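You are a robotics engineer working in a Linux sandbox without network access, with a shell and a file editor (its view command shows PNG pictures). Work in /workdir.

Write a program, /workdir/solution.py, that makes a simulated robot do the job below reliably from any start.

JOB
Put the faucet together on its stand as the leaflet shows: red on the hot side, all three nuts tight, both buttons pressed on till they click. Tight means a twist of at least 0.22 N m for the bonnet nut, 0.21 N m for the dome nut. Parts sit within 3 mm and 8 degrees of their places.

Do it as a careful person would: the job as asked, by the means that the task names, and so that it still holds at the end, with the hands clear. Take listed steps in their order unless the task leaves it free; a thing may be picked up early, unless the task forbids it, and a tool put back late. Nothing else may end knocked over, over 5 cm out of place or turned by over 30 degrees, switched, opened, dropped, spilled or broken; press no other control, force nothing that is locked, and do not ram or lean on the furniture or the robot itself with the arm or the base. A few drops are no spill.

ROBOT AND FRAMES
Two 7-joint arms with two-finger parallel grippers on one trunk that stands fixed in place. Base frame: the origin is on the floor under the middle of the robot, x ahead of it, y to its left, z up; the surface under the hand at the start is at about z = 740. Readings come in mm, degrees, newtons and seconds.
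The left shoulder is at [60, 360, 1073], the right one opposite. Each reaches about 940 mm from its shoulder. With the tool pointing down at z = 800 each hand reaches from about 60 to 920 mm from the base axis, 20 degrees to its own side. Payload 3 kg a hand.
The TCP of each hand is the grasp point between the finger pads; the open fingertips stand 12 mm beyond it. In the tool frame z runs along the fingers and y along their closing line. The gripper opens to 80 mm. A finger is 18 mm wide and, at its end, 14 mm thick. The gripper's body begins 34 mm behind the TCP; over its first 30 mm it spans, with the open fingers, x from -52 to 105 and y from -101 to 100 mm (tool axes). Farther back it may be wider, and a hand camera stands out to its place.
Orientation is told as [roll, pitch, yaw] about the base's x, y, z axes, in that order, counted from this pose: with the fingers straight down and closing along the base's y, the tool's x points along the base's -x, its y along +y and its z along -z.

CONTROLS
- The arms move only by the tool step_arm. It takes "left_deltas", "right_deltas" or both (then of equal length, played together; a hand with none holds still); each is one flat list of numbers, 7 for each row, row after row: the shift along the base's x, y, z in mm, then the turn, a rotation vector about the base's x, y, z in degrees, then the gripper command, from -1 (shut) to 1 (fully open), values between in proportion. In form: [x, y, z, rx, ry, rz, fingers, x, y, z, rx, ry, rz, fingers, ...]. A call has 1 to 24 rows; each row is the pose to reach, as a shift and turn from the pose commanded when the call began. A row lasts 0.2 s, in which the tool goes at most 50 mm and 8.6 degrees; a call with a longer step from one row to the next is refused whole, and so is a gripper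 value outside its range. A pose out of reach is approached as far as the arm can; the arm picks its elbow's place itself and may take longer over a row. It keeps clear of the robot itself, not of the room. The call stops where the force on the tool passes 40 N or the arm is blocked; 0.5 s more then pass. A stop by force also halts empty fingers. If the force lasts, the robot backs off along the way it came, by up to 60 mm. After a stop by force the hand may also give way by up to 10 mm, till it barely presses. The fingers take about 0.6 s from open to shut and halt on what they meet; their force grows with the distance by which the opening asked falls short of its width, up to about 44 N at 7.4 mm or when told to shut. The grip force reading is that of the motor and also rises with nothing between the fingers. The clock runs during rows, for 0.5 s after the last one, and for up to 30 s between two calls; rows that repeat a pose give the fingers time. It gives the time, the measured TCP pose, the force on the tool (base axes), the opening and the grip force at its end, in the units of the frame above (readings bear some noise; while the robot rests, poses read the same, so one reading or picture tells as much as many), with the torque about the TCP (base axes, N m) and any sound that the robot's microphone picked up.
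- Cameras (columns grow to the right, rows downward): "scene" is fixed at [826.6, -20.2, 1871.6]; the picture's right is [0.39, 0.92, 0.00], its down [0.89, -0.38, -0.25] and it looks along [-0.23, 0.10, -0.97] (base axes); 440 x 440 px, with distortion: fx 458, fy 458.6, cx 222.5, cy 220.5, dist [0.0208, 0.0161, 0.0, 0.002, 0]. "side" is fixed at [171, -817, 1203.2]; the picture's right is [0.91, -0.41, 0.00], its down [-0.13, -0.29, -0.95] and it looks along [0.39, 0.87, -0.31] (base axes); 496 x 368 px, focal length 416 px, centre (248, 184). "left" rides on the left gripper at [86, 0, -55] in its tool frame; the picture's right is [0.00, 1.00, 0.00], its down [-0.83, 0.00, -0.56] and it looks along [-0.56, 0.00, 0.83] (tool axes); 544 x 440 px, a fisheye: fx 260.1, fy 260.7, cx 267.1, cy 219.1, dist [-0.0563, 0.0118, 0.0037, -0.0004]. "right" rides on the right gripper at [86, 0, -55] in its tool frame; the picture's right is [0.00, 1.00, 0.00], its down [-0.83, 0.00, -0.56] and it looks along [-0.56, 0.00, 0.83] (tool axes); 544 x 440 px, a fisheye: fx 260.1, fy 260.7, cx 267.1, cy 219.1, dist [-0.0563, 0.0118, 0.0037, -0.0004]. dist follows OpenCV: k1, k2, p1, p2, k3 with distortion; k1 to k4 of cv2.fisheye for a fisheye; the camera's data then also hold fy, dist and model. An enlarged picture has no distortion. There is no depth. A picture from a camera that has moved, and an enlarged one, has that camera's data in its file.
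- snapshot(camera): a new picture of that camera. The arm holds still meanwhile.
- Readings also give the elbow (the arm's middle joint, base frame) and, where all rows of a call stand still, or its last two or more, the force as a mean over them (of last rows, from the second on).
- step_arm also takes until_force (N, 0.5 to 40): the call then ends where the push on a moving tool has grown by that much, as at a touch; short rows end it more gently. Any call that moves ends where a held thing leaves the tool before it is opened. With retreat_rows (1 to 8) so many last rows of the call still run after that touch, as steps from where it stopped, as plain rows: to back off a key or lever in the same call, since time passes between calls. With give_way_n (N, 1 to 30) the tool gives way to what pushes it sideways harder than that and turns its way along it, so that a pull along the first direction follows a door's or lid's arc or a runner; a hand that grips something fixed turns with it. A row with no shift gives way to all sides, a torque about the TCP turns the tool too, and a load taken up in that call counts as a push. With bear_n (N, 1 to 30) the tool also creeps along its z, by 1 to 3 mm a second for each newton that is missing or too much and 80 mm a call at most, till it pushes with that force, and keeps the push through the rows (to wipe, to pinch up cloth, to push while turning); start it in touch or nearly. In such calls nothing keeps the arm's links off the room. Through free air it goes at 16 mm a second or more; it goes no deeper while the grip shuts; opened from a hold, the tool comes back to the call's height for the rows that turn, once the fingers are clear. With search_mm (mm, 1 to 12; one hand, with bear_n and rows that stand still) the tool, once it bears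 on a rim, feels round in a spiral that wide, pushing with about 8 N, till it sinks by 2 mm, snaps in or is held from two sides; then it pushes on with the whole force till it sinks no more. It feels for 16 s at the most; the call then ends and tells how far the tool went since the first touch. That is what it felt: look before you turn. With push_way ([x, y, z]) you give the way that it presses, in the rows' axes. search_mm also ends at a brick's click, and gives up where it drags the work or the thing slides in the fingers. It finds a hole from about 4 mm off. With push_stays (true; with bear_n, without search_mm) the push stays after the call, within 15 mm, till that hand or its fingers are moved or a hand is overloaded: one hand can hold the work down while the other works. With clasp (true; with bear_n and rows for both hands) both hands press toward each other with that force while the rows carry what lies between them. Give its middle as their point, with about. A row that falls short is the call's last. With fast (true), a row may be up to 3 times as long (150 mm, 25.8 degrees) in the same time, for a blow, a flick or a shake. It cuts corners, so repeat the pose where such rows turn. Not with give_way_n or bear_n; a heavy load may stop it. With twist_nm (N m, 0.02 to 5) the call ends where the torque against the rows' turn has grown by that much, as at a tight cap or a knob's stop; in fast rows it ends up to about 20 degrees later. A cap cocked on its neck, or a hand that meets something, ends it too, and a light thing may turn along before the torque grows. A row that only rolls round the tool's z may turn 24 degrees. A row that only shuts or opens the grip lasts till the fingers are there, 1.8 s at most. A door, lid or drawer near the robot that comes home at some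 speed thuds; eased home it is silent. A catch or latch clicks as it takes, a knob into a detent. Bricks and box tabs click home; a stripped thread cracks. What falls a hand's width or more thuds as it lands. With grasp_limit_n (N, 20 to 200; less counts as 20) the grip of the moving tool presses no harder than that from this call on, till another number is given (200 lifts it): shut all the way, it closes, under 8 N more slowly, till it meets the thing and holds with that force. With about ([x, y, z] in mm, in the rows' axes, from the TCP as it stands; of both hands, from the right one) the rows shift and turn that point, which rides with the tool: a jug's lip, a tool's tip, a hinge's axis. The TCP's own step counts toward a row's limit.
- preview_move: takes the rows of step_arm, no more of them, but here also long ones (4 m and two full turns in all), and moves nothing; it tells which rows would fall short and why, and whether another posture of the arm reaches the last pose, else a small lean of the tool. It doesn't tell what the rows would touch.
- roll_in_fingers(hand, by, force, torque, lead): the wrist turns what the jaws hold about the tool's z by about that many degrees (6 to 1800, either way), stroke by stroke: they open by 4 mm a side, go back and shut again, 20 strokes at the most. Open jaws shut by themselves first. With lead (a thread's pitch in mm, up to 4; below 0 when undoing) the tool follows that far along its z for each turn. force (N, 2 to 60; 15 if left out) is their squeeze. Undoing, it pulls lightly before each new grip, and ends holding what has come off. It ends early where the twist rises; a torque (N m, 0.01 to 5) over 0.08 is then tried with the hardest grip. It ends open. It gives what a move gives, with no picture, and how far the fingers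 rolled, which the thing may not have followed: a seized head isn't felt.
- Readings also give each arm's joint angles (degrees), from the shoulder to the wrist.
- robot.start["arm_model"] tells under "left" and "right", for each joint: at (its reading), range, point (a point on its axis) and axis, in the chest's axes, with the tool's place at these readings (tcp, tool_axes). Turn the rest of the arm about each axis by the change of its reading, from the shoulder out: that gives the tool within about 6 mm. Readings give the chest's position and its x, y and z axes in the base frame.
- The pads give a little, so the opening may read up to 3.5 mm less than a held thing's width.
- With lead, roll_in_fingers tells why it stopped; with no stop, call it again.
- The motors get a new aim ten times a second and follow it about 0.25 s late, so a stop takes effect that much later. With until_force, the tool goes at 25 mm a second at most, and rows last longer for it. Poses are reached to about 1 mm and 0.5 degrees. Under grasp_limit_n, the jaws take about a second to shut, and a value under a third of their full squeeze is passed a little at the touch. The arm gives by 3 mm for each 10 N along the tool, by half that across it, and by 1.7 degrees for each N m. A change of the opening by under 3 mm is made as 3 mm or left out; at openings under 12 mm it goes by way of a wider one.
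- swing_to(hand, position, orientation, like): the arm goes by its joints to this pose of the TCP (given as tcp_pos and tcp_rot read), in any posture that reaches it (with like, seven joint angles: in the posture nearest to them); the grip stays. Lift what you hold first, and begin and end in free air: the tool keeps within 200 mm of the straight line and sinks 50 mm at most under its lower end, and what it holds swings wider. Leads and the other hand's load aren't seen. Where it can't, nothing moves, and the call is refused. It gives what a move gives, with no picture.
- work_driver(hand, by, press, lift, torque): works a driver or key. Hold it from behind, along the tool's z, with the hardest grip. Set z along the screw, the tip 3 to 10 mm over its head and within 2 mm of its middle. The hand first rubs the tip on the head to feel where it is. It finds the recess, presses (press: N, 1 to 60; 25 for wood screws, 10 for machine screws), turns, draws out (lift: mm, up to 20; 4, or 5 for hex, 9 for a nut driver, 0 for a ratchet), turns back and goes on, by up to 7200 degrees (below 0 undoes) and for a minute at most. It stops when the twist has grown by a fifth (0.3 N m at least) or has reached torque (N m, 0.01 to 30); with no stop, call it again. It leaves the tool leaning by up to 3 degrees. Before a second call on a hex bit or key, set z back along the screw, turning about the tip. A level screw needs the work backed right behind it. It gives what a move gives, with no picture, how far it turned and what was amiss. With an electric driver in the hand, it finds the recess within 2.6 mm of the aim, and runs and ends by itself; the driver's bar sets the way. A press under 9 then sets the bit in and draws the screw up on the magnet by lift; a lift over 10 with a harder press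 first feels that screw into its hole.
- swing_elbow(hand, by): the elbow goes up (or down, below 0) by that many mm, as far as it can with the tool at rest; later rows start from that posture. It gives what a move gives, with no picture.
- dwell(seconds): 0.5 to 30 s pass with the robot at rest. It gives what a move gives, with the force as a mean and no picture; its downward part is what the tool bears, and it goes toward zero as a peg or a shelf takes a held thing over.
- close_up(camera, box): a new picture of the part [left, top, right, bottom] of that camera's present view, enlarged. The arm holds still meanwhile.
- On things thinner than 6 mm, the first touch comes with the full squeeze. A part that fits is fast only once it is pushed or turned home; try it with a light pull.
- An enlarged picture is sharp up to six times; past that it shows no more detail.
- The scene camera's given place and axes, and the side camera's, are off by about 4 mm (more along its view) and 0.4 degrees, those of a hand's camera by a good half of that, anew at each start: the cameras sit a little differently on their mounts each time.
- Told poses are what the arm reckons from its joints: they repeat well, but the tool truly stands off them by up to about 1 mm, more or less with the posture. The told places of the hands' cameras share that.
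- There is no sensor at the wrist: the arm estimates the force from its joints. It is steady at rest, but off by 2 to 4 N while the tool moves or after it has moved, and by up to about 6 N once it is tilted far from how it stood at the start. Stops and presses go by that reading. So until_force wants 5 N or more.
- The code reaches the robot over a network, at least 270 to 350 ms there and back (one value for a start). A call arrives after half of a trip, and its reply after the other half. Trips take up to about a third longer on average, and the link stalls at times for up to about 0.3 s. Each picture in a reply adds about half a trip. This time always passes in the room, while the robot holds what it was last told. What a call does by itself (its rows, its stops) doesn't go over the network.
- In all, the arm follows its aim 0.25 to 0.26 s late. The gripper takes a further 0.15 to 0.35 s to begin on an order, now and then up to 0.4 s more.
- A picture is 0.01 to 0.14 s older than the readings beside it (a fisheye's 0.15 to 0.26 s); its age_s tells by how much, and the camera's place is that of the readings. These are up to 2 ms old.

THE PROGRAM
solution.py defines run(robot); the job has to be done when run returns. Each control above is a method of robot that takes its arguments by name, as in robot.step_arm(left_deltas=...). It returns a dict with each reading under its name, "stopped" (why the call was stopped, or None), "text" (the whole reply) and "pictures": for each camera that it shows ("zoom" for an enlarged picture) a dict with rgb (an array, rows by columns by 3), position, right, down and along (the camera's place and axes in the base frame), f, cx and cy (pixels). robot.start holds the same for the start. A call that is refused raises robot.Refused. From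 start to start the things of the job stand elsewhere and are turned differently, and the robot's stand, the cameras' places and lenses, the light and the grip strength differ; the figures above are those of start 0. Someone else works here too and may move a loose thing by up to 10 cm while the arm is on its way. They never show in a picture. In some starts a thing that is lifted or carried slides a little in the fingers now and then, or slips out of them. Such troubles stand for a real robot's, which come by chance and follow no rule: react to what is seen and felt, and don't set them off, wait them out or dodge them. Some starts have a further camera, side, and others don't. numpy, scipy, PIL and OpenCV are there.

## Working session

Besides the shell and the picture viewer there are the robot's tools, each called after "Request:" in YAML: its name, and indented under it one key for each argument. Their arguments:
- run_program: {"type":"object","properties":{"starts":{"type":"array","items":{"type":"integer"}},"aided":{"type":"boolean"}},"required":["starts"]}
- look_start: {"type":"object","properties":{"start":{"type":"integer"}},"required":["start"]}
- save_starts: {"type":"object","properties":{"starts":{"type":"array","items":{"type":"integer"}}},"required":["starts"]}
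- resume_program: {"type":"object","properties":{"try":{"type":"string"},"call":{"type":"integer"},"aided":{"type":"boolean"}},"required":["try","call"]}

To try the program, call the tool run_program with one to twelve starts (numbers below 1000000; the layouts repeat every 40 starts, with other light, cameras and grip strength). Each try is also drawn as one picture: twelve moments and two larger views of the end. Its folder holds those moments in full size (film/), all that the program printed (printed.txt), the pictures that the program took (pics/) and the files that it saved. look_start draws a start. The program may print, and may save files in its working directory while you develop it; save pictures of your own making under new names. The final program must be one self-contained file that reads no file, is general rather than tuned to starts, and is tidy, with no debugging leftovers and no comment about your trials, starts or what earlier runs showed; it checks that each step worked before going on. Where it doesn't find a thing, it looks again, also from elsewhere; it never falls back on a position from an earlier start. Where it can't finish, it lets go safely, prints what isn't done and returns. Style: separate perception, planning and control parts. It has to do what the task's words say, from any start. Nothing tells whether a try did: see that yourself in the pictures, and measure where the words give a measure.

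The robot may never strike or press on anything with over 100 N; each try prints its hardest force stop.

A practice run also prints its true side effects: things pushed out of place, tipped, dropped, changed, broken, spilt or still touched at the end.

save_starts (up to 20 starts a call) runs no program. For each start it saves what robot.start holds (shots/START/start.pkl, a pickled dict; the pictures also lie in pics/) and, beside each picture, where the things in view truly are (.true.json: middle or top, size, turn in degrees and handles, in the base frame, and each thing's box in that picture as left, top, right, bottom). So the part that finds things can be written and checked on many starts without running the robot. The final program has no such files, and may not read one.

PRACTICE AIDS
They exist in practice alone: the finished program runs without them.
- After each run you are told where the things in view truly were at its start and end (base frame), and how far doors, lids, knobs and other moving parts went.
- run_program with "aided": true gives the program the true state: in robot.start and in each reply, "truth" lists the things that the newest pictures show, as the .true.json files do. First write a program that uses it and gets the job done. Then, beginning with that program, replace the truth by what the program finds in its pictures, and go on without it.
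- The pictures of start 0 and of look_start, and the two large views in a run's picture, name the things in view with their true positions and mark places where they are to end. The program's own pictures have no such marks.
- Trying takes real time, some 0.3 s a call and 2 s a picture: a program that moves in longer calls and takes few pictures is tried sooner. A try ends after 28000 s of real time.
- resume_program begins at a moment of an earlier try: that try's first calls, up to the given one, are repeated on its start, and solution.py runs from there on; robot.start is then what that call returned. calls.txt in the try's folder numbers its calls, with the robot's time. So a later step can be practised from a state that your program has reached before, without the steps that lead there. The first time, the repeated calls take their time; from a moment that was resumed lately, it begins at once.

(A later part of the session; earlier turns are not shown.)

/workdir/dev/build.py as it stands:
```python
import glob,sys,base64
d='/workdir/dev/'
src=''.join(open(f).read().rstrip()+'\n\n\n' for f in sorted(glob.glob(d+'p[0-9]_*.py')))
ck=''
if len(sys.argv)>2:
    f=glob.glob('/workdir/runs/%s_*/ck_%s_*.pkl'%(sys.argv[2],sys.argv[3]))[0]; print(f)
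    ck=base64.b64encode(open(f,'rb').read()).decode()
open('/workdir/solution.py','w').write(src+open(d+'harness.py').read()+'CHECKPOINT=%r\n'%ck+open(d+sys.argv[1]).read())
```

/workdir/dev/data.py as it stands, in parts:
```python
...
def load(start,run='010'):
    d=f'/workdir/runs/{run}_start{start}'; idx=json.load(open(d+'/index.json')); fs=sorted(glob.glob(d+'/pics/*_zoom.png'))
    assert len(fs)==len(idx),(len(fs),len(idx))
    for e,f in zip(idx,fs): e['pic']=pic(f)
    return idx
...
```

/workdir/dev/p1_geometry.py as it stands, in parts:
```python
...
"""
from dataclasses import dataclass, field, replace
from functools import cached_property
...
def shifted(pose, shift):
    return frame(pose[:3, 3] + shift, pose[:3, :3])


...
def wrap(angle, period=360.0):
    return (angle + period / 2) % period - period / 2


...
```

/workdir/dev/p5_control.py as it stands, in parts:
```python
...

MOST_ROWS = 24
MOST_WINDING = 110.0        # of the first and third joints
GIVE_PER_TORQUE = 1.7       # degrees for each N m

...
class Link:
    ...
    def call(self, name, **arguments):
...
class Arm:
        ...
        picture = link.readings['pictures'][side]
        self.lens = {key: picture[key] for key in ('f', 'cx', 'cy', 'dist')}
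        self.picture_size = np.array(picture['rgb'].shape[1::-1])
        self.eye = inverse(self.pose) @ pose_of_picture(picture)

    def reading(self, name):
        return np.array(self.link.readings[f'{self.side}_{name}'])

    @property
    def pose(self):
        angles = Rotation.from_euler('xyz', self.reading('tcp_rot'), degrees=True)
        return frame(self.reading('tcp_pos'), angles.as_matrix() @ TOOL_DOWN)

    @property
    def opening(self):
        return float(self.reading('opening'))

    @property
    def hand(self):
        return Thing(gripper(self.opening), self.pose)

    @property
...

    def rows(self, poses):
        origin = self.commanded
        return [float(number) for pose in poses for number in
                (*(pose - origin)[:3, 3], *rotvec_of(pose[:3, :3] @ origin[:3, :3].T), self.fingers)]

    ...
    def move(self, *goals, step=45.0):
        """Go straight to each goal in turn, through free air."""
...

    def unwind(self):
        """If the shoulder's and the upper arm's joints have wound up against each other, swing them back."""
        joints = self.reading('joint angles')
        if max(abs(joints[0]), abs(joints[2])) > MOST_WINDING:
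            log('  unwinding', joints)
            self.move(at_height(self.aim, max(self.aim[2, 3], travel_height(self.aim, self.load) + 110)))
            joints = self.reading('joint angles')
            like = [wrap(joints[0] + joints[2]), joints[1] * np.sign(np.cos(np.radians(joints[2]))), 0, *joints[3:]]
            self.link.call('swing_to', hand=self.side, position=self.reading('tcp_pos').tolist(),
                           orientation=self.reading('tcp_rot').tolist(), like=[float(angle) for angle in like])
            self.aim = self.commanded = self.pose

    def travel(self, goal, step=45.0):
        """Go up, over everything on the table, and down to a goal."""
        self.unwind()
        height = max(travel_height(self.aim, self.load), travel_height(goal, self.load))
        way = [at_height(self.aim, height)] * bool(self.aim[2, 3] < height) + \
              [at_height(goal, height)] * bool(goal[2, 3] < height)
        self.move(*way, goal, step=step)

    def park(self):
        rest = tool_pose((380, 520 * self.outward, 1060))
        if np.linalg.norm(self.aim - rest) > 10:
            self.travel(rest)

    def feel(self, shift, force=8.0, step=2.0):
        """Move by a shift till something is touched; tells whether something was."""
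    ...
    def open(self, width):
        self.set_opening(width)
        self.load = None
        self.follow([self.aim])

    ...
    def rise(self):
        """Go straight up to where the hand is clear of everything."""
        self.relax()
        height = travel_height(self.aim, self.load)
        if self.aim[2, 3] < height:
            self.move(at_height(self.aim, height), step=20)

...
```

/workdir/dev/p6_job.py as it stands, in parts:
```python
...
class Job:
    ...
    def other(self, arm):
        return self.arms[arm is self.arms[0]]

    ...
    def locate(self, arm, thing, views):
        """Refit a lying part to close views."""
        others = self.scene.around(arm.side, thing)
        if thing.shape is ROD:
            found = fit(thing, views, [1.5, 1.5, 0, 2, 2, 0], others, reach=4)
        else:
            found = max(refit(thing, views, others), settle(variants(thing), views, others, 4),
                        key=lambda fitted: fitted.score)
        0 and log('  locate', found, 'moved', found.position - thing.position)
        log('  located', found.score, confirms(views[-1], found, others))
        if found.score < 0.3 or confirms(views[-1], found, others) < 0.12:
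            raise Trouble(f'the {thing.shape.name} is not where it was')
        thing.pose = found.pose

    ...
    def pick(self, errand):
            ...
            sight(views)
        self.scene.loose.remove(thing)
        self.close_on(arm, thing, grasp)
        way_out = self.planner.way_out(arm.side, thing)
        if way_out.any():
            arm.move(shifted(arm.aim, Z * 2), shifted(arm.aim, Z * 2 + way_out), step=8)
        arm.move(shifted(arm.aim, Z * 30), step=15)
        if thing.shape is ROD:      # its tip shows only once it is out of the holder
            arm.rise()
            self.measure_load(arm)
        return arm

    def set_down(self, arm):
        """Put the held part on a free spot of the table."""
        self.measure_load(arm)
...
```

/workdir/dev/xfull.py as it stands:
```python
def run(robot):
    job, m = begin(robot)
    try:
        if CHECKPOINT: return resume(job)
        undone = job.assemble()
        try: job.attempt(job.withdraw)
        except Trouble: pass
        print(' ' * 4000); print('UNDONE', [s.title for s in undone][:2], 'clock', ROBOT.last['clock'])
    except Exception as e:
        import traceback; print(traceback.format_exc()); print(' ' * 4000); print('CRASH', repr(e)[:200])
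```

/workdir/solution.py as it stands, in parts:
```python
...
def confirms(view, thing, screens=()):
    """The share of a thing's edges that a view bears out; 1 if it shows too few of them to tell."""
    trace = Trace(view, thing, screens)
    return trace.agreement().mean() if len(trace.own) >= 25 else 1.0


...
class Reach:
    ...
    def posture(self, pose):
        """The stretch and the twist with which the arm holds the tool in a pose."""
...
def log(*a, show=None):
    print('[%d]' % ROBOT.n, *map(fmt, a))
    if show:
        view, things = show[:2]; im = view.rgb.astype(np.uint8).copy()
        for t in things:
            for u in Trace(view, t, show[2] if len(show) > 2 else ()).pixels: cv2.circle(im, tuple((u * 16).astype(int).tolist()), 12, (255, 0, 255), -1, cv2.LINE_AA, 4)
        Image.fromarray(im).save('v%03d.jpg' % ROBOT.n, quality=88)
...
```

```bash
cd /workdir; cat > dev/rep.sh <<'E'
#!/bin/bash
# rep.sh run_dir from to
awk -v a=$2 -v b=$3 '$1+0>=a && $1+0<=b && $2!="close_up"' /workdir/runs/$1/replies.txt | sed "s/step_arm //; s/ j\[[^]]*\]//; s/o(\([0-9.]*\), \[[^]]*\])/o\1/; s/stops so far[^|]*|\?//; s/'until_force'/uf/; s/'grasp_limit_n': 200.0/G/; s/stopped in row \([0-9]*\) ([a-z]* hand): the force on the tool changed.*/UF\1/; s/, /,/g; s/\.0\b//g" | cut -c1-${4:-150} | head -${5:-30}
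E
chmod +x dev/rep.sh; dev/rep.sh 043_start5 138 143; dev/rep.sh 043_start8 236 243;  grep -ah "located" runs/043_start*/printed.txt | awk '{print $4, $3}' | sort -n | head -8 | tr '\n' ';'; grep -a -B6 -A3 "Trouble: the valve" runs/043_start7/printed.txt | cut -c1-150; grep -a "pressed\|released" runs/043_start8/printed.txt | tail -7 | cut -c1-130
```

```text
138 l rows4 [-0.1,0.1,-5.3,0,-0.1,-0.2,-1] {uf: 10} -> [626.3,50.9,835.4] [0.4,0,-60.3] F[-2.6,-1.1,4.6] o17.3 
139 l rows3 [0.1,0.2,-3.1,0,0,0,-1] {uf: 5.3} -> [626.1,51,835.1] [0.4,0,-60.3] F[-1.8,-1.5,1.9] o17.3 UF3
140 l rows2 [0.3,0.2,-2.8,0,0,0,-1] {uf: 10} -> [626.1,51,835.2] [0.4,0,-60.4] F[-6.7,0,8.3] o17.3 
141 l rows1 [0.3,0.2,-1.4,0,0,0,-1] {uf: 5} -> [626.1,50.9,835.1] [0.4,0,-60.4] F[-7.7,0.5,10.3] o17.3 
142 l rows1 [0.3,0.2,-0.6,0,0,0,-1] {uf: 5} -> [626,51,835] [0.4,-0.2,-60.4] F[-6.9,-1.3,11.2] o17.3 
143 l rows1 [-1.2,-0.7,4.7,0,0,0,-1] {} -> [625.9,51.5,833] [0.4,0,-60.3] F[-1.7,-0.9,1.5] o17.3  stopped in row 1 (left hand): the force on the tool 
236 r rows7 [-0.5,-0.5,-9.2,0,0,0,-1] {uf: 23.2} -> [624.9,-50.6,851.6] [-0.6,-0.2,59.7] F[0.4,-0.9,14.2] o7.8 
237 r rows2 [-0.6,-0.3,-1.9,0,0,0,-1] {uf: 19.8} -> [624.9,-50.6,851.5] [-0.6,-0.2,59.7] F[-1.8,-2.2,20] o7.8 
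238 r rows2 [-0.6,-0.3,-1.8,0,0,0,-1] {uf: 14} -> [624.8,-50.6,851.4] [-0.6,-0.3,59.7] F[0.8,-1.3,20.2] o7.8 
239 r rows2 [-0,-0.3,-1.7,0,0,0,-1] {uf: 13.8} -> [624.8,-50.7,851.3] [-0.7,-0.3,59.7] F[-1.6,-0.6,24.3] o7.8 
240 r rows2 [0,-0.3,-1.6,0,0,0,-1] {uf: 9.7} -> [624.9,-50.6,851.2] [-0.7,-0.4,59.8] F[-2.2,-1.2,26.7] o7.8 
241 r rows2 [0,-0,-1.5,0,0,0,-1] {uf: 7.3} -> [625,-50.6,851.1] [-0.7,-0.4,59.8] F[-3.4,-2.1,29.6] o7.8 
242 r rows1 [0,0,-1.4,0,0,0,-1] {uf: 5} -> [625,-50.6,851.1] [-0.7,-0.5,59.8] F[-4.1,-2.7,32.1] o7.8 
243 r rows1 [0,0,-0.8,0,0,0,-1] {uf: 5} -> [625.1,-50.4,849.7] [-0.4,-0.5,59.8] F[-0.2,-0.2,1.2] o7.8  stopped in row 1 (right hand): the force on the
0.00 0.45;0.51 0.68;0.53 0.62;0.54 0.70;0.56 0.67;0.56 0.70;0.58 0.74;0.59 0.72;[153]     drive [0.15 0.27 4.6 ] [1.5 0.5 8.3]
[155]   pressed the valve seat on the hot side right 0.60 clicks 0 err [-1.9 -0.1 -0. ] tilt 0
[155] checkpoint step3
[155] pick valve seat@[423.2 -93.2 740. ] y0.0 t0.0 s0.48 right yaw 75 lean 0 cost 3.70
[158]   located 0.88 0.88
[160]   located 0.45 0.00
Trouble: the valve seat is not where it was.
[160] TROUBLE 4.58 times; it has an f, cx and cy of its own
[163] pick valve seat@[423.2 -94.1 740. ] y0.0 t0.0 s0.48 right yaw 75 lean 0 cost 3.70
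Trouble: the valve seat is not where it was.
[165] TROUBLE 1.39 times; it has an f, cx and cy of its own
[168] pick valve seat@[ 477.9 -145.6  740. ] y-0.0 t0.0 s0.73 right yaw 75 lean 0 cost 3.72
[171]   located 0.88 0.88
[189]   pressed the valve seat on the cold side right -0.00 clicks 0 err [-0.3 -0.8  0. ] tilt 0
[210]   released at 12.36 clicks 0
[217]   pressed the cartridge on the hot side right 0.10 clicks 0 err [ 0.3 -1.8  0.5] tilt 2
[243]   released at 12.04 clicks 0
[251]   pressed the cartridge on the cold side right -0.30 clicks 0 err [-0.3 -1.8  0.5] tilt 0
[279]   released at 26.32 clicks 0
[288]   pressed the bonnet nut on the hot side right 4.40 clicks 0 ERR [ 0.4 -0.8 -4.5] tilt 0
```

```bash
cd /workdir/dev; cat > ed.py <<'E'
def sub(f,a,b):
    s=open(f).read(); assert s.count(a)==1,(f,a[:60],s.count(a)); open(f,'w').write(s.replace(a,b))
def between(f,a,b,new):
    s=open(f).read(); assert s.count(a)==1,(f,a[:60],s.count(a)); i=s.index(a); j=s.index(b,i+1) if b else len(s); open(f,'w').write(s[:i]+new+s[j:])
E
python - <<'E'
from ed import *
between('p5_control.py','    def unwind(self):','    def travel(','''    def unwind(self):
        """High in free air: if the first and third joints have wound up against each other, swing them back."""
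        joints = self.reading('joint angles')
        if max(abs(joints[0]), abs(joints[2])) > MOST_WINDING:
            like = [wrap(joints[0] + joints[2]), joints[1] * np.sign(np.cos(np.radians(joints[2]))), 0, *joints[3:]]
            with suppress(Trouble):
                self.link.call('swing_to', hand=self.side, position=self.reading('tcp_pos').tolist(),
                               orientation=self.reading('tcp_rot').tolist(), like=[float(angle) for angle in like])
                self.aim = self.commanded = self.pose
            log('  unwound', joints, self.reading('joint angles'))

''')
sub('p5_control.py','''        self.unwind()
        height = max(''','''        height = max(''')
sub('p5_control.py','''            self.travel(rest)
''','''            self.travel(rest)
            self.unwind()
''')
sub('p1_geometry.py','from dataclasses','from contextlib import suppress\nfrom dataclasses')
sub('p6_job.py','''            arm.rise()
        for arm in self.arms:
            if arm.load is not None:''','''            arm.rise()
        for arm in self.arms:
            if arm.wound:
                arm.move(shifted(arm.aim, Z * max(0, PARK_Z - arm.aim[2, 3])))
                arm.unwind()
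            if arm.load is not None:''')
sub('p5_control.py','''        joints = self.reading('joint angles')
        if max(abs(joints[0]), abs(joints[2])) > MOST_WINDING:
''','''        if self.wound:
            joints = self.reading('joint angles')
''')
sub('p5_control.py','''"""High in free air: if the first and third joints have wound up against each other, swing them back."""''','''"""High in free air: swing back to the usual posture."""''')
sub('p5_control.py','''    def rows(self, poses):''','''    @property
    def wound(self):
        """Whether the first and third joints have wound up against each other."""
        return np.abs(self.reading('joint angles')[[0, 2]]).max() > MOST_WINDING

    def rows(self, poses):''')
sub('p5_control.py','520 * self.outward, 1060','520 * self.outward, PARK_Z')
sub('p5_control.py','MOST_ROWS = 24\n','MOST_ROWS = 24\nPARK_Z = 1060.0\n')
sub('p6_job.py',"        0 and log('  locate', found, 'moved', found.position - thing.position)\n","")
sub('p6_job.py',"        log('  located', found.score, confirms(views[-1], found, others))\n","        found.score > 0.45 and confirms(views[-1], found, others) > 0.3 or log('  located', found.score, confirms(views[-1], found, others))\n")
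E
cat > smoke.py <<'E'
import runpy,pickle,glob,os,numpy as np
os.chdir('/tmp'); os.system('rm -f replies.txt'); g=runpy.run_path('/workdir/solution.py')
st=pickle.load(open(glob.glob('/workdir/shots/*/start.pkl')[0],'rb'))
class R:
    start=st; Refused=KeyError
    def close_up(s,**a): return dict(text='x',pictures={'zoom':st['pictures']['left']},truth=[dict(name='a',centre=[1,2,3],tilt=0)])
    def step_arm(s,**a): return dict(st,text='x',stopped=None)
    swing_to=step_arm
c=g['Counted'](R()); c.close_up(camera='left',box=[1,2,3,4]); c.step_arm(left_deltas=[0.]*7,until_force=5.,fast=True); c.swing_to(hand='left',like=[1.,2.]); print(open('replies.txt').read())
E
python build.py xfull.py; python smoke.py; python -m pyflakes ../solution.py 2>&1 | head
```

```text
1 close_up l
   truth []
2 step_arm l rows1 [0.0, 0.0, 0.0, 0.0, 0.0, 0.0, 0.0] {'until_force': 5.0, 'fast': True} -> [498.3, 264.7, 1145.9] [0.0, 0.0, 0.0] F[0.0, 0.0, 0.0] o80.0 j[5, -20, 7, 129, 2, 71, 10] x
3 swing_to l rows0 [] {'hand': 'left', 'like': [1.0, 2.0]} -> [498.3, 264.7, 1145.9] [0.0, 0.0, 0.0] F[0.0, 0.0, 0.0] o80.0 j[5, -20, 7, 129, 2, 71, 10] x

python3.13: No module named pyflakes
```

Request:
run_program:
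  starts: [4,5,6,7,8,9]
  aided: true

```text
start 4: the program ran to its end; ended at 1775 s after 1044 calls; force stops 0; side effects: none; picture: runs/044_start4/film.png
truly, at the start (base frame, mm): deck gasket middle [705.0, 248.0, 759.0], turned -102.0 degrees; deck plate middle [818.0, 123.0, 757.0], turned 77.0 degrees; valve seat middle [591.0, 348.0, 745.0], turned -2.0 degrees; red cartridge middle [736.0, -35.0, 770.0], turned 126.0 degrees; trim sleeve middle [910.0, -434.0, 755.0], turned 113.0 degrees; faucet handle middle [679.0, -440.0, 752.0], turned -73.0 degrees; valve seat middle [715.0, 9.0, 745.0], turned -156.0 degrees; blue cartridge middle [496.0, -48.0, 770.0], turned -179.0 degrees; trim sleeve middle [832.0, -401.0, 755.0], turned 61.0 degrees; faucet handle middle [443.0, -184.0, 752.0], turned -3.0 degrees; faucet spout middle [590.0, -425.0, 753.0], turned -83.0 degrees; lift rod middle [688.0, -254.0, 810.0], turned -105.0 degrees; bonnet nut middle [737.0, 109.0, 748.0], turned 75.0 degrees; red index button middle [437.0, -332.0, 745.0], turned -100.0 degrees; bonnet nut middle [542.0, 217.0, 748.0], turned -18.0 degrees; blue index button middle [763.0, -219.0, 745.0], turned 57.0 degrees
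truly, at the end (base frame, mm): deck gasket middle [629.0, -51.0, 791.0], turned -90.0 degrees; deck plate middle [628.0, -50.0, 800.0], turned -90.0 degrees; valve seat middle [625.0, 1.0, 799.0], turned -48.0 degrees; red cartridge middle [625.0, 1.0, 833.0], turned 168.0 degrees; trim sleeve middle [625.0, -100.0, 818.0], turned 173.0 degrees; faucet handle middle [625.0, -101.0, 845.0], turned -46.0 degrees; valve seat middle [624.0, -102.0, 799.0], turned 90.0 degrees; blue cartridge middle [625.0, -101.0, 833.0], turned 163.0 degrees; trim sleeve middle [626.0, 1.0, 818.0], turned 76.0 degrees; faucet handle middle [626.0, 1.0, 845.0], turned 15.0 degrees; faucet spout middle [582.0, -49.0, 839.0], turned -91.0 degrees; lift rod middle [649.0, -50.0, 836.0], turned -106.0 degrees; bonnet nut middle [625.0, -101.0, 820.0], turned 60.0 degrees; red index button middle [625.0, 1.0, 864.0], turned -56.0 degrees; bonnet nut middle [625.0, 1.0, 820.0], turned -46.0 degrees; blue index button middle [625.0, -101.0, 864.0], turned 55.0 degrees
                                                                                                                                                                                                                                                                                                                                                                                                                                                                                                                                                                                                                                                                                                                                                                                                                                                                                                                                                                                                                                                                                                                                                                                                                                                                                                                                                                                          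                                                                                                                                                                                                                                                                                                                                                                                                                                                                                                                                                                                                                                                                                                                                                                                                                                                                                                                                                                                                                                                                                                                                                                                  
UNDONE [] clock 1774.8

start 5: the program ran to its end; ended at 1934 s after 1135 calls; force stops 0; side effects: none; picture: runs/044_start5/film.png
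truly, at the start (base frame, mm): deck gasket middle [672.0, 263.0, 759.0], turned -92.0 degrees; deck plate middle [763.0, 427.0, 755.0], turned -173.0 degrees; valve seat middle [442.0, 26.0, 745.0], turned -89.0 degrees; red cartridge middle [910.0, 284.0, 770.0], turned 76.0 degrees; trim sleeve middle [832.0, -321.0, 755.0], turned 104.0 degrees; faucet handle middle [751.0, -91.0, 752.0], turned -146.0 degrees; valve seat middle [493.0, -15.0, 745.0], turned -142.0 degrees; blue cartridge middle [792.0, 94.0, 770.0], turned 139.0 degrees; trim sleeve middle [535.0, -313.0, 755.0], turned -93.0 degrees; faucet handle middle [683.0, -396.0, 752.0], turned 105.0 degrees; faucet spout middle [633.0, -270.0, 753.0], turned -108.0 degrees; lift rod middle [811.0, -210.0, 810.0], turned -81.0 degrees; bonnet nut middle [674.0, 409.0, 748.0], turned -35.0 degrees; red index button middle [881.0, -392.0, 745.0], turned -28.0 degrees; bonnet nut middle [720.0, 76.0, 748.0], turned 110.0 degrees; blue index button middle [424.0, -32.0, 745.0], turned -162.0 degrees
truly, at the end (base frame, mm): deck gasket middle [629.0, 0.0, 791.0], turned -90.0 degrees; deck plate middle [629.0, 0.0, 800.0], turned -90.0 degrees; valve seat middle [625.0, -51.0, 799.0], turned -63.0 degrees; red cartridge middle [625.0, 51.0, 833.0], turned 78.0 degrees; trim sleeve middle [624.0, -51.0, 818.0], turned 148.0 degrees; faucet handle middle [625.0, -51.0, 845.0], turned -104.0 degrees; valve seat middle [625.0, 51.0, 799.0], turned 175.0 degrees; blue cartridge middle [625.0, -51.0, 833.0], turned 106.0 degrees; trim sleeve middle [625.0, 52.0, 818.0], turned -78.0 degrees; faucet handle middle [625.0, 51.0, 845.0], turned 154.0 degrees; faucet spout middle [582.0, 0.0, 839.0], turned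 -91.0 degrees; lift rod middle [646.0, 0.0, 836.0], turned -125.0 degrees; bonnet nut middle [625.0, 51.0, 820.0], turned -91.0 degrees; red index button middle [625.0, 51.0, 864.0], turned 90.0 degrees; bonnet nut middle [625.0, -51.0, 820.0], turned -173.0 degrees; blue index button middle [625.0, -51.0, 864.0], turned -177.0 degrees
                                                                                                                                                                                                                                                                                                                                                                                                                                                                                                                                                                                                                                                                                                                                                                                                                                                                                                                                                                                                                                                                                                                                                                                                                                                                                                                                                                                                                                                                                                                                                                                                                                                                                                                                                                                                                                                                                                                                                                                                                                                                                                                                             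                                                                                                                                                                                                                                                                                                                                                                                                                               
UNDONE [] clock 1933.8

start 6: the program ran to its end; ended at 1682 s after 1010 calls; force stops 0; side effects: none; picture: runs/044_start6/film.png
truly, at the start (base frame, mm): deck gasket middle [761.0, 311.0, 759.0], turned -119.0 degrees; deck plate middle [407.0, 243.0, 747.0], turned -121.0 degrees; valve seat middle [502.0, 120.0, 745.0], turned 4.0 degrees; red cartridge middle [699.0, 171.0, 770.0], turned -110.0 degrees; trim sleeve middle [748.0, -464.0, 755.0], turned 145.0 degrees; faucet handle middle [509.0, -156.0, 752.0], turned 167.0 degrees; valve seat middle [520.0, -63.0, 745.0], turned 172.0 degrees; blue cartridge middle [517.0, 33.0, 770.0], turned 118.0 degrees; trim sleeve middle [728.0, -348.0, 755.0], turned -42.0 degrees; faucet handle middle [515.0, -266.0, 752.0], turned 164.0 degrees; faucet spout middle [746.0, 59.0, 753.0], turned -44.0 degrees; lift rod middle [761.0, -209.0, 810.0], turned -93.0 degrees; bonnet nut middle [635.0, 297.0, 748.0], turned 139.0 degrees; red index button middle [712.0, -107.0, 745.0], turned 143.0 degrees; bonnet nut middle [352.0, 242.0, 748.0], turned -54.0 degrees; blue index button middle [827.0, -146.0, 745.0], turned 27.0 degrees
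truly, at the end (base frame, mm): deck gasket middle [629.0, 0.0, 791.0], turned -90.0 degrees; deck plate middle [628.0, 0.0, 800.0], turned -89.0 degrees; valve seat middle [624.0, 51.0, 799.0], turned 17.0 degrees; red cartridge middle [626.0, 51.0, 833.0], turned -113.0 degrees; trim sleeve middle [626.0, -50.0, 818.0], turned -155.0 degrees; faucet handle middle [625.0, -51.0, 845.0], turned 150.0 degrees; valve seat middle [625.0, -51.0, 799.0], turned -159.0 degrees; blue cartridge middle [625.0, -51.0, 833.0], turned 74.0 degrees; trim sleeve middle [625.0, 52.0, 818.0], turned -27.0 degrees; faucet handle middle [626.0, 51.0, 845.0], turned -165.0 degrees; faucet spout middle [582.0, 0.0, 839.0], turned -90.0 degrees; lift rod middle [649.0, -2.0, 836.0], turned -149.0 degrees; bonnet nut middle [625.0, -51.0, 819.0], turned 90.0 degrees; red index button middle [626.0, 51.0, 864.0], turned 101.0 degrees; bonnet nut middle [625.0, 51.0, 819.0], turned -84.0 degrees; blue index button middle [625.0, -51.0, 864.0], turned 55.0 degrees
                                                                                                                                                                                                                                                                                                                                                                                                                                                                                                                                                                                                                                                                                                                                                                                                                                                                                                                                                                                                                                                                                                                                                                                                                                                                                                                                                                                            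                                                                                                                                                                                                                                                                                                                                                                                                                                                                                                                                                                                                                                                                                                                                                                                                                                                                                                                                                                                                                                                                                                                                                                                
UNDONE [] clock 1682.3

start 7: the program ran to its end; ended at 130 s after 71 calls; force stops 0; side effects: fc gasket is still touched; picture: runs/044_start7/film.png
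truly, at the start (base frame, mm): deck gasket middle [574.0, 246.0, 759.0], turned -109.0 degrees; deck plate middle [474.0, 294.0, 756.0], turned 2.0 degrees; valve seat middle [369.0, -50.0, 745.0], turned -39.0 degrees; red cartridge middle [735.0, 21.0, 770.0], turned 150.0 degrees; trim sleeve middle [752.0, -298.0, 755.0], turned -70.0 degrees; faucet handle middle [831.0, -482.0, 752.0], turned -21.0 degrees; valve seat middle [424.0, -94.0, 745.0], turned 157.0 degrees; blue cartridge middle [803.0, 69.0, 770.0], turned 7.0 degrees; trim sleeve middle [816.0, -385.0, 755.0], turned -48.0 degrees; faucet handle middle [783.0, -65.0, 752.0], turned -71.0 degrees; faucet spout middle [559.0, -365.0, 753.0], turned -112.0 degrees; lift rod middle [782.0, -181.0, 810.0], turned -86.0 degrees; bonnet nut middle [827.0, 214.0, 748.0], turned 96.0 degrees; red index button middle [460.0, -262.0, 745.0], turned -19.0 degrees; bonnet nut middle [749.0, 296.0, 748.0], turned 26.0 degrees; blue index button middle [531.0, -232.0, 745.0], turned -55.0 degrees
truly, at the end (base frame, mm): deck gasket middle [573.0, 245.0, 902.0], turned -109.0 degrees; deck plate middle [473.0, 294.0, 756.0], turned 2.0 degrees; valve seat middle [369.0, -50.0, 745.0], turned -39.0 degrees; red cartridge middle [735.0, 21.0, 770.0], turned 150.0 degrees; trim sleeve middle [752.0, -298.0, 755.0], turned -70.0 degrees; faucet handle middle [831.0, -482.0, 752.0], turned -21.0 degrees; valve seat middle [424.0, -94.0, 745.0], turned 157.0 degrees; blue cartridge middle [803.0, 69.0, 770.0], turned 7.0 degrees; trim sleeve middle [816.0, -385.0, 755.0], turned -48.0 degrees; faucet handle middle [783.0, -65.0, 752.0], turned -71.0 degrees; faucet spout middle [559.0, -365.0, 753.0], turned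 -112.0 degrees; lift rod middle [782.0, -181.0, 810.0], turned -86.0 degrees; bonnet nut middle [827.0, 214.0, 748.0], turned 96.0 degrees; red index button middle [460.0, -262.0, 745.0], turned -19.0 degrees; bonnet nut middle [749.0, 296.0, 748.0], turned 26.0 degrees; blue index button middle [531.0, -232.0, 745.0], turned -55.0 degrees
                                                                                                                                                                                                                                                                                                                                                                                                                                                                                                                                                                                                                                                                                                                                                                                                                                                                                                                                                                                                                                                                                                                                                                                                                                                                                                                                                                                                                                                                                                                                                                                                                                                                                                                                                                                                                                                                                                                                                                                                                                                                                                                                         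                                                                                                                                                                                                                                                                                                                                                                                                                                  
CRASH KeyError('clock')

start 8: the program ran to its end; ended at 2098 s after 1186 calls; force stops 0; side effects: none; picture: runs/044_start8/film.png
truly, at the start (base frame, mm): deck gasket middle [697.0, 218.0, 759.0], turned -81.0 degrees; deck plate middle [565.0, 312.0, 747.0], turned 98.0 degrees; valve seat middle [721.0, 40.0, 745.0], turned 101.0 degrees; red cartridge middle [674.0, 343.0, 770.0], turned 42.0 degrees; trim sleeve middle [421.0, -27.0, 755.0], turned 50.0 degrees; faucet handle middle [546.0, -95.0, 752.0], turned -60.0 degrees; valve seat middle [769.0, 338.0, 745.0], turned 26.0 degrees; blue cartridge middle [736.0, -36.0, 770.0], turned -79.0 degrees; trim sleeve middle [640.0, -443.0, 755.0], turned 34.0 degrees; faucet handle middle [650.0, -342.0, 752.0], turned 26.0 degrees; faucet spout middle [400.0, -231.0, 753.0], turned -168.0 degrees; lift rod middle [810.0, -220.0, 810.0], turned -93.0 degrees; bonnet nut middle [485.0, 107.0, 748.0], turned -116.0 degrees; red index button middle [810.0, -357.0, 745.0], turned -149.0 degrees; bonnet nut middle [439.0, 397.0, 748.0], turned 118.0 degrees; blue index button middle [692.0, -26.0, 745.0], turned -103.0 degrees
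truly, at the end (base frame, mm): deck gasket middle [628.0, -1.0, 791.0], turned -89.0 degrees; deck plate middle [629.0, 0.0, 800.0], turned -90.0 degrees; valve seat middle [625.0, -51.0, 799.0], turned -124.0 degrees; red cartridge middle [626.0, 51.0, 833.0], turned 24.0 degrees; trim sleeve middle [626.0, 51.0, 818.0], turned 64.0 degrees; faucet handle middle [626.0, 51.0, 845.0], turned 45.0 degrees; valve seat middle [624.0, 51.0, 799.0], turned 11.0 degrees; blue cartridge middle [625.0, -51.0, 833.0], turned -65.0 degrees; trim sleeve middle [625.0, -51.0, 818.0], turned 94.0 degrees; faucet handle middle [625.0, -51.0, 845.0], turned 44.0 degrees; faucet spout middle [582.0, 0.0, 839.0], turned -90.0 degrees; lift rod middle [646.0, 0.0, 836.0], turned -150.0 degrees; bonnet nut middle [625.0, -51.0, 820.0], turned -135.0 degrees; red index button middle [626.0, 51.0, 864.0], turned -102.0 degrees; bonnet nut middle [625.0, 51.0, 819.0], turned 69.0 degrees; blue index button middle [625.0, -51.0, 864.0], turned 166.0 degrees
                                                                                                                                                                                                                                                                                                                                                                                                                                                                                                                                                                                                                                                                                                                                                                                                                                                                                                                                                                                                                                                                                                                                                                                                                                                                                                                                                                                                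                                                                                                                                                                                                                                                                                                                                                                                                                                                                                                                                                                                                                                                                                                                                                                                                                                                                                                                                                                                                                                                                                                                                                                            
UNDONE [] clock 2098.2

start 9: the program ran to its end; ended at 565 s after 306 calls; force stops 1, the hardest at 40 N; side effects: none; picture: runs/044_start9/film.png
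truly, at the start (base frame, mm): deck gasket middle [612.0, 186.0, 759.0], turned -88.0 degrees; deck plate middle [679.0, 36.0, 750.0], turned 4.0 degrees; valve seat middle [845.0, -43.0, 745.0], turned 88.0 degrees; red cartridge middle [798.0, -8.0, 770.0], turned 85.0 degrees; trim sleeve middle [448.0, -417.0, 755.0], turned -1.0 degrees; faucet handle middle [809.0, -104.0, 752.0], turned 70.0 degrees; valve seat middle [721.0, -21.0, 745.0], turned -151.0 degrees; blue cartridge middle [551.0, 196.0, 770.0], turned 125.0 degrees; trim sleeve middle [824.0, -522.0, 755.0], turned 123.0 degrees; faucet handle middle [462.0, -201.0, 752.0], turned 97.0 degrees; faucet spout middle [443.0, -31.0, 753.0], turned 6.0 degrees; lift rod middle [702.0, -322.0, 810.0], turned -71.0 degrees; bonnet nut middle [436.0, 135.0, 748.0], turned 130.0 degrees; red index button middle [685.0, -560.0, 745.0], turned 175.0 degrees; bonnet nut middle [717.0, -172.0, 748.0], turned -17.0 degrees; blue index button middle [849.0, -356.0, 745.0], turned -50.0 degrees
truly, at the end (base frame, mm): deck gasket middle [628.0, -100.0, 792.0], turned -90.0 degrees; deck plate middle [629.0, -100.0, 800.0], turned -90.0 degrees; valve seat middle [845.0, -42.0, 745.0], turned 88.0 degrees; red cartridge middle [388.0, 37.0, 770.0], turned 113.0 degrees; trim sleeve middle [448.0, -417.0, 755.0], turned -1.0 degrees; faucet handle middle [809.0, -104.0, 752.0], turned 70.0 degrees; valve seat middle [625.0, -49.0, 799.0], turned 90.0 degrees; blue cartridge middle [551.0, 196.0, 770.0], turned 125.0 degrees; trim sleeve middle [824.0, -522.0, 755.0], turned 123.0 degrees; faucet handle middle [462.0, -201.0, 752.0], turned 97.0 degrees; faucet spout middle [443.0, -31.0, 753.0], turned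 6.0 degrees; lift rod middle [702.0, -322.0, 810.0], turned -71.0 degrees; bonnet nut middle [436.0, 135.0, 748.0], turned 130.0 degrees; red index button middle [685.0, -560.0, 745.0], turned 175.0 degrees; bonnet nut middle [717.0, -172.0, 748.0], turned -17.0 degrees; blue index button middle [849.0, -356.0, 745.0], turned -50.0 degrees
                                                                                                                                                                                                                                                                                                                                                                                                                                                                                                                                                                                                                                                                                                                                                                                                                                                                                                                                                                                                                                                                                                                                                                                                                                                                                                                                                                                                                                                                                                                                                                                                                                                                                                                                                                                                                                                                                                                                                                                                                                                                                                                                         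                                                                                                                                                                                                                                                                                                                                                                  
UNDONE ['the valve seat on the cold side', 'the cartridge on the hot side'] clock 564.6
```

```bash
cd /workdir/dev; grep -av "^ *$" ../runs/044_start7/printed.txt | cut -c1-150 | head -30; ./rep.sh 044_start7 45 72 140 14
```

```text
[30] calibrated right stand@[624.3  -0.2 790. ] y-0.3 t0.0 s0.84 6
[44] calibrated left stand@[624.8  -0.9 790. ] y-0.5 t0.0 s0.75 6
[44] survey; missing [] 3
[44] pick gasket@[569.3 247.  759.3] y-18.5 t0.8 s0.44 left yaw -109 lean 1 cost 3.11
[52]   gripped 54.10 35.4
[53]   in hand gasket@[570.4 245.8 758.5] y-19.3 t1.4 s0.55 shift [-0.08  0.01 -0.57] free 0.58 err [-0.3 -1.3  1.1] tilt 0
[55]   in hand gasket@[570.  245.1 787.8] y-19.4 t1.1 s0.71 shift [ 0.01 -0.11  0.35] free 0.72 err [-0.7 -1.1  0.4] tilt 0
Trouble: there is no room for the gasket.
[55] TROUBLE 0.49 times; it has an f, cx and cy of its own
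[57]   in hand gasket@[570.1 245.4 900.6] y-19.3 t0.9 s0.72 shift [ 0.13  0.28 -0.13] free 0.75 err [ 0.4 -1.7  0.1] tilt 0
Trouble: there is no room for the gasket.
[57] TROUBLE 0.49 times; it has an f, cx and cy of its own
[58]   in hand gasket@[570.2 245.5 900.3] y-19.3 t0.8 s0.74 shift [-0.05  0.02  0.22] free 0.75 err [ 0.5 -0.6 -0.1] tilt 0
Trouble: there is no room for the gasket.
[58] TROUBLE 0.49 times; it has an f, cx and cy of its own
[59]   in hand gasket@[570.2 245.5 900.5] y-19.3 t0.6 s0.75 shift [ 0.    0.01 -0.1 ] free 0.75 err [ 0.5 -0.7 -0. ] tilt 0
Trouble: there is no room for the gasket.
[59] TROUBLE 0.49 times; it has an f, cx and cy of its own
[60]   in hand gasket@[570.2 245.5 900.5] y-19.3 t0.6 s0.75 shift [ 0.  0. -0.] free 0.75 err [ 0.5 -0.7 -0. ] tilt 0
Trouble: there is no room for the gasket.
[60] TROUBLE 0.49 times; it has an f, cx and cy of its own
[61]   in hand gasket@[570.2 245.5 900.5] y-19.3 t0.6 s0.74 shift [ 0.   -0.    0.01] free 0.74 err [ 0.5 -0.7 -0. ] tilt 0
Trouble: there is no room for the gasket.
[61] TROUBLE 0.49 times; it has an f, cx and cy of its own
[62]   in hand gasket@[570.2 245.5 900.5] y-19.3 t0.6 s0.74 shift [-0.   -0.    0.01] free 0.74 err [ 0.5 -0.7 -0. ] tilt 0
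Trouble: there is no room for the gasket.
[62] TROUBLE 0.49 times; it has an f, cx and cy of its own
[63]   in hand gasket@[570.2 245.5 900.5] y-19.3 t0.6 s0.75 shift [ 0.    0.   -0.01] free 0.75 err [ 0.5 -0.7 -0. ] tilt 0
Trouble: there is no room for the gasket.
[63] TROUBLE 0.49 times; it has an f, cx and cy of its own
45 l rows9 [-89.8,169.8,-69.5,0,-1,66.6,0.7] {} -> [553.7,189.2,910.6] [0.7,0.7,-108.6] F[1.1,-0.9,-0.6] o66.9 
48 l rows4 [0.5,-0.9,-130.1,-0.2,0.4,-0.7,0.7] {} -> [554.5,187.5,780.4] [0.1,0.4,-109.2] F[1.3,0.1,0.2] o66.9 
50 l rows1 [-0.5,0.3,-0.3,-0.4,-1.1,-0.1,0.7] {} -> [554.4,187.7,780.2] [1.1,0.1,-109.1] F[2,0.1,-0.6] o66.9 
51 l rows3 [-0.3,0.2,-11,0.1,-0.2,-0.1,0.7] {uf: 12} -> [553.8,188.4,768.8] [1.5,0.4,-109.4] F[0.5,0,0.9] o66.9 
52 l rows1 [0,0,0,0,0,0,-1] {G} -> [553.8,188.4,768.7] [1.5,0.3,-109.4] F[0.5,0,0.8] o54.1 
54 l rows2 [0,0,30,0,0,0,-1] {} -> [553.5,187.8,798.4] [1.5,0.3,-109.4] F[1.2,-0.5,0.1] o54.1 
56 l rows6 [0.2,0.2,112.1,0,0.1,0.1,-1] {} -> [553.4,188.1,911] [1.5,0.3,-109.3] F[0.1,-1.3,-0.3] o54.1 
```

```bash
cd /workdir/dev; grep -av "^ *$" ../runs/044_start9/printed.txt | sed -n '/checkpoint step3/,$p' | cut -c1-140 | head -48; for s in 4 5 6 8; do echo == $s; grep -a "Trouble:\|tight\|unwound\|located\|off " ../runs/044_start$s/printed.txt | cut -c1-170 | head -12; done
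```

```text
[189] checkpoint step3
[189] pick red cartridge@[798.5  -8.2 740. ] y0.0 t0.0 s0.77 right yaw 45 lean 28 cost 4.71
[198]   gripped 7.80 31.2
[199]   in hand red cartridge@[799.5  -9.  740.1] y-0.0 t0.0 s0.87 shift [ 0.08 -0.94 -0.02] free 0.80 err [ 1.4 -0.  -0.4] tilt 0
[201]   in hand red cartridge@[798.7  -9.7 771.3] y-0.0 t0.0 s0.65 shift [-0.11 -0.37 -1.77] free 0.83 err [ 0.6 -0.7  0.8] tilt 0
[201] set down at [390.03  40.02 740.  ]
[203]   in hand red cartridge@[390.5  39.7 799.7] y30.2 t0.1 s0.74 shift [ 0.09  0.27 -0.04] free 0.80 err [1.3 0.7 1.2] tilt 5
[205]     drive [-0.11  0.74  5.64] [-0.4 -0.3  0.9]
[207] pick valve seat@[846.3 -42.2 740. ] y0.0 t0.0 s0.65 right yaw 30 lean 28 cost 6.88
Trouble: the fingers met something beside the valve seat.
[214] TROUBLE the right forearm leant on something, up to 32 N | stops so far: 1 | stopped in row 4 (right hand): the arm was blocked (forea
[218] pick valve seat@[845.9 -42.5 740.3] y-0.0 t0.0 s0.65 right yaw 30 lean 28 cost 6.85
Trouble: the fingers met something beside the valve seat.
[225] TROUBLE the right forearm leant on something, up to 26 N | stops so far: 2 | stopped in row 4 (right hand): the arm was blocked (forea
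[228] pick valve seat@[845.6 -42.7 740.5] y-0.0 t0.0 s0.65 right yaw 30 lean 28 cost 6.83
Trouble: the fingers missed the valve seat.
[237] TROUBLE the right forearm leant on something, up to 33 N | hardest press of base, trunk or arm so far: 34 N | stops so far: 2
[252]   unwound [-138.7   64.1  124.4  148.3  -48.2   84.3   15.3] [  6.1 -38.5 -30.  151.8 -20.5  64.6  -9.1]
[260] survey; missing [] 3
[260] pick valve seat@[846.5 -42.1 740. ] y-0.0 t0.0 s0.59 right yaw 30 lean 28 cost 7.12
Trouble: the right arm was stopped: stopped in row 4 (right hand): the arm was blocked (forearm on something outside); the commanded pose is
[264] TROUBLE the right forearm leant on something, up to 15 N | hardest press of base, trunk or arm so far: 34 N | stops so far: 4, the har
[266] pick valve seat@[845.9 -42.3 740. ] y0.0 t0.0 s0.59 right yaw 30 lean 28 cost 7.09
Trouble: the fingers met something beside the valve seat.
[273] TROUBLE the right forearm leant on something, up to 32 N | hardest press of base, trunk or arm so far: 34 N | stops so far: 5, the har
[275] pick valve seat@[845.9 -42.1 740. ] y-0.0 t0.0 s0.59 right yaw 30 lean 28 cost 7.09
Trouble: the fingers met something beside the valve seat.
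[282] TROUBLE the right forearm leant on something, up to 35 N | hardest press of base, trunk or arm so far: 34 N | stops so far: 6, the har
[284] pick valve seat@[846.1 -42.2 740. ] y-0.0 t0.0 s0.59 right yaw 30 lean 28 cost 7.10
Trouble: the fingers met something beside the valve seat.
[291] TROUBLE the right forearm leant on something, up to 32 N | hardest press of base, trunk or arm so far: 34 N | stops so far: 7, the har
[293] pick valve seat@[846.3 -42.1 739.7] y-0.0 t0.0 s0.59 right yaw 30 lean 28 cost 7.12
Trouble: the fingers missed the valve seat.
[302] TROUBLE the right forearm leant on something, up to 37 N | hardest press of base, trunk or arm so far: 37 N | stops so far: 7, the har
Giving up: 8 tries were not enough.
UNDONE ['the valve seat on the cold side', 'the cartridge on the hot side'] clock 564.6
== 4
[383]   tight 1095.00 of 1176.01 [-0.13 -0.04 -0.03 -0.11 -0.06 -0.13 -0.01 -0.05  0.11 -0.1   0.3   0.4 ] -0.07 0.05
[499]   tight 1080.00 of 1151.99 [-0.1  -0.04 -0.02 -0.02  0.03 -0.03 -0.12 -0.01  0.01  0.2   0.34  0.39] -0.07 0.07
Trouble: the spout has moved.
[788]   tight 2392.50 of 2208.00 [0.15 0.02 0.08 0.26 0.13 0.23 0.18 0.29 0.28 0.05 0.03 0.35] -0.01 0.12
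== 5
[15]   off [-0.6 -2.5  0.1] [ 0.1  0.  -0. ]
[123]   located 0.45 0.00
Trouble: the valve seat is not where it was.
Trouble: the valve seat is not where it was.
[429]   tight 1095.00 of 1176.00 [ 0.   -0.04  0.08 -0.06 -0.   -0.04 -0.04  0.14  0.27  0.09  0.29  0.39] -0.00 0.08
[558]   tight 1087.50 of 1176.00 [-0.11 -0.09 -0.03 -0.09 -0.13 -0.09 -0.06 -0.08 -0.06  0.16  0.21  0.46] -0.06 0.04
Trouble: the spout has moved.
Trouble: the left arm was stopped: stopped in row 2 (left hand): the held thing left the tool; the commanded pose is now the measured one.
Trouble: the spout has moved.
[854]   tight 2167.50 of 2208.00 [-0.08 -0.09 -0.11 -0.08 -0.16 -0.07 -0.08 -0.07 -0.03  0.16  0.31  0.35] -0.08 0.06
== 6
[81]   off [-4.9   3.9   1.15] [-0.1  -0.91  0.05]
[373]   tight 1095.00 of 1128.00 [-0.1  -0.16 -0.12 -0.16 -0.13 -0.19 -0.05  0.07  0.16  0.26  0.09  0.14] -0.13 0.06
[497]   tight 1095.00 of 1152.00 [ 0.02  0.02  0.06 -0.1   0.01 -0.05 -0.03  0.1   0.28  0.26  0.16  0.33] -0.05 0.06
[571]   unwound [-149.9   52.6  130.3  149.9  -38.9   74.6    6.7] [ -4.1 -35.7 -20.9 152.3 -13.6  62.4 -14.8]
[763]   tight 2205.00 of 2184.00 [-0.03  0.   -0.01  0.13 -0.03  0.11  0.22  0.29  0.11  0.01  0.13  0.36] -0.07 0.09
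== 8
Trouble: the left arm was stopped: stopped in row 2 (left hand): the held thing left the tool; the commanded pose is now the measured one.
Trouble: the right arm was stopped: stopped in row 2 (right hand): the held thing left the tool; the commanded pose is now the measured one.
Trouble: the left arm was stopped: stopped in row 2 (left hand): the held thing left the tool; the commanded pose is now the measured one.
[478]   tight 1117.50 of 1080.00 [ 0.01  0.09  0.03 -0.08  0.13  0.11  0.24  0.26  0.21  0.    0.16  0.39] -0.04 0.09
[482]   unwound [ 115.5   40.9 -145.2  151.7   24.8   65.7  -47.6] [-41.8 -34.7  14.2 152.6  10.   61.5 -34.9]
[625]   tight 1140.00 of 1032.00 [ 0.02 -0.02  0.12  0.17 -0.08  0.25  0.08 -0.21  0.27  0.01 -0.05  0.35] -0.06 0.09
Trouble: the spout has moved.
[729]   unwound [-147.4   55.1  128.8  149.7  -41.3   76.4    8.6] [ -2.1 -36.2 -22.9 152.2 -15.2  62.6 -14. ]
[757]   unwound [  92.5   57.1 -127.8  149.5   42.9   77.9  -63.8] [-53.2 -36.9  24.8 152.3  16.5  62.8 -40.9]
[930]   tight 2250.00 of 2160.00 [ 0.11 -0.01  0.06  0.13  0.05  0.   -0.07  0.22  0.21 -0.   -0.03  0.31] -0.08 0.10
```

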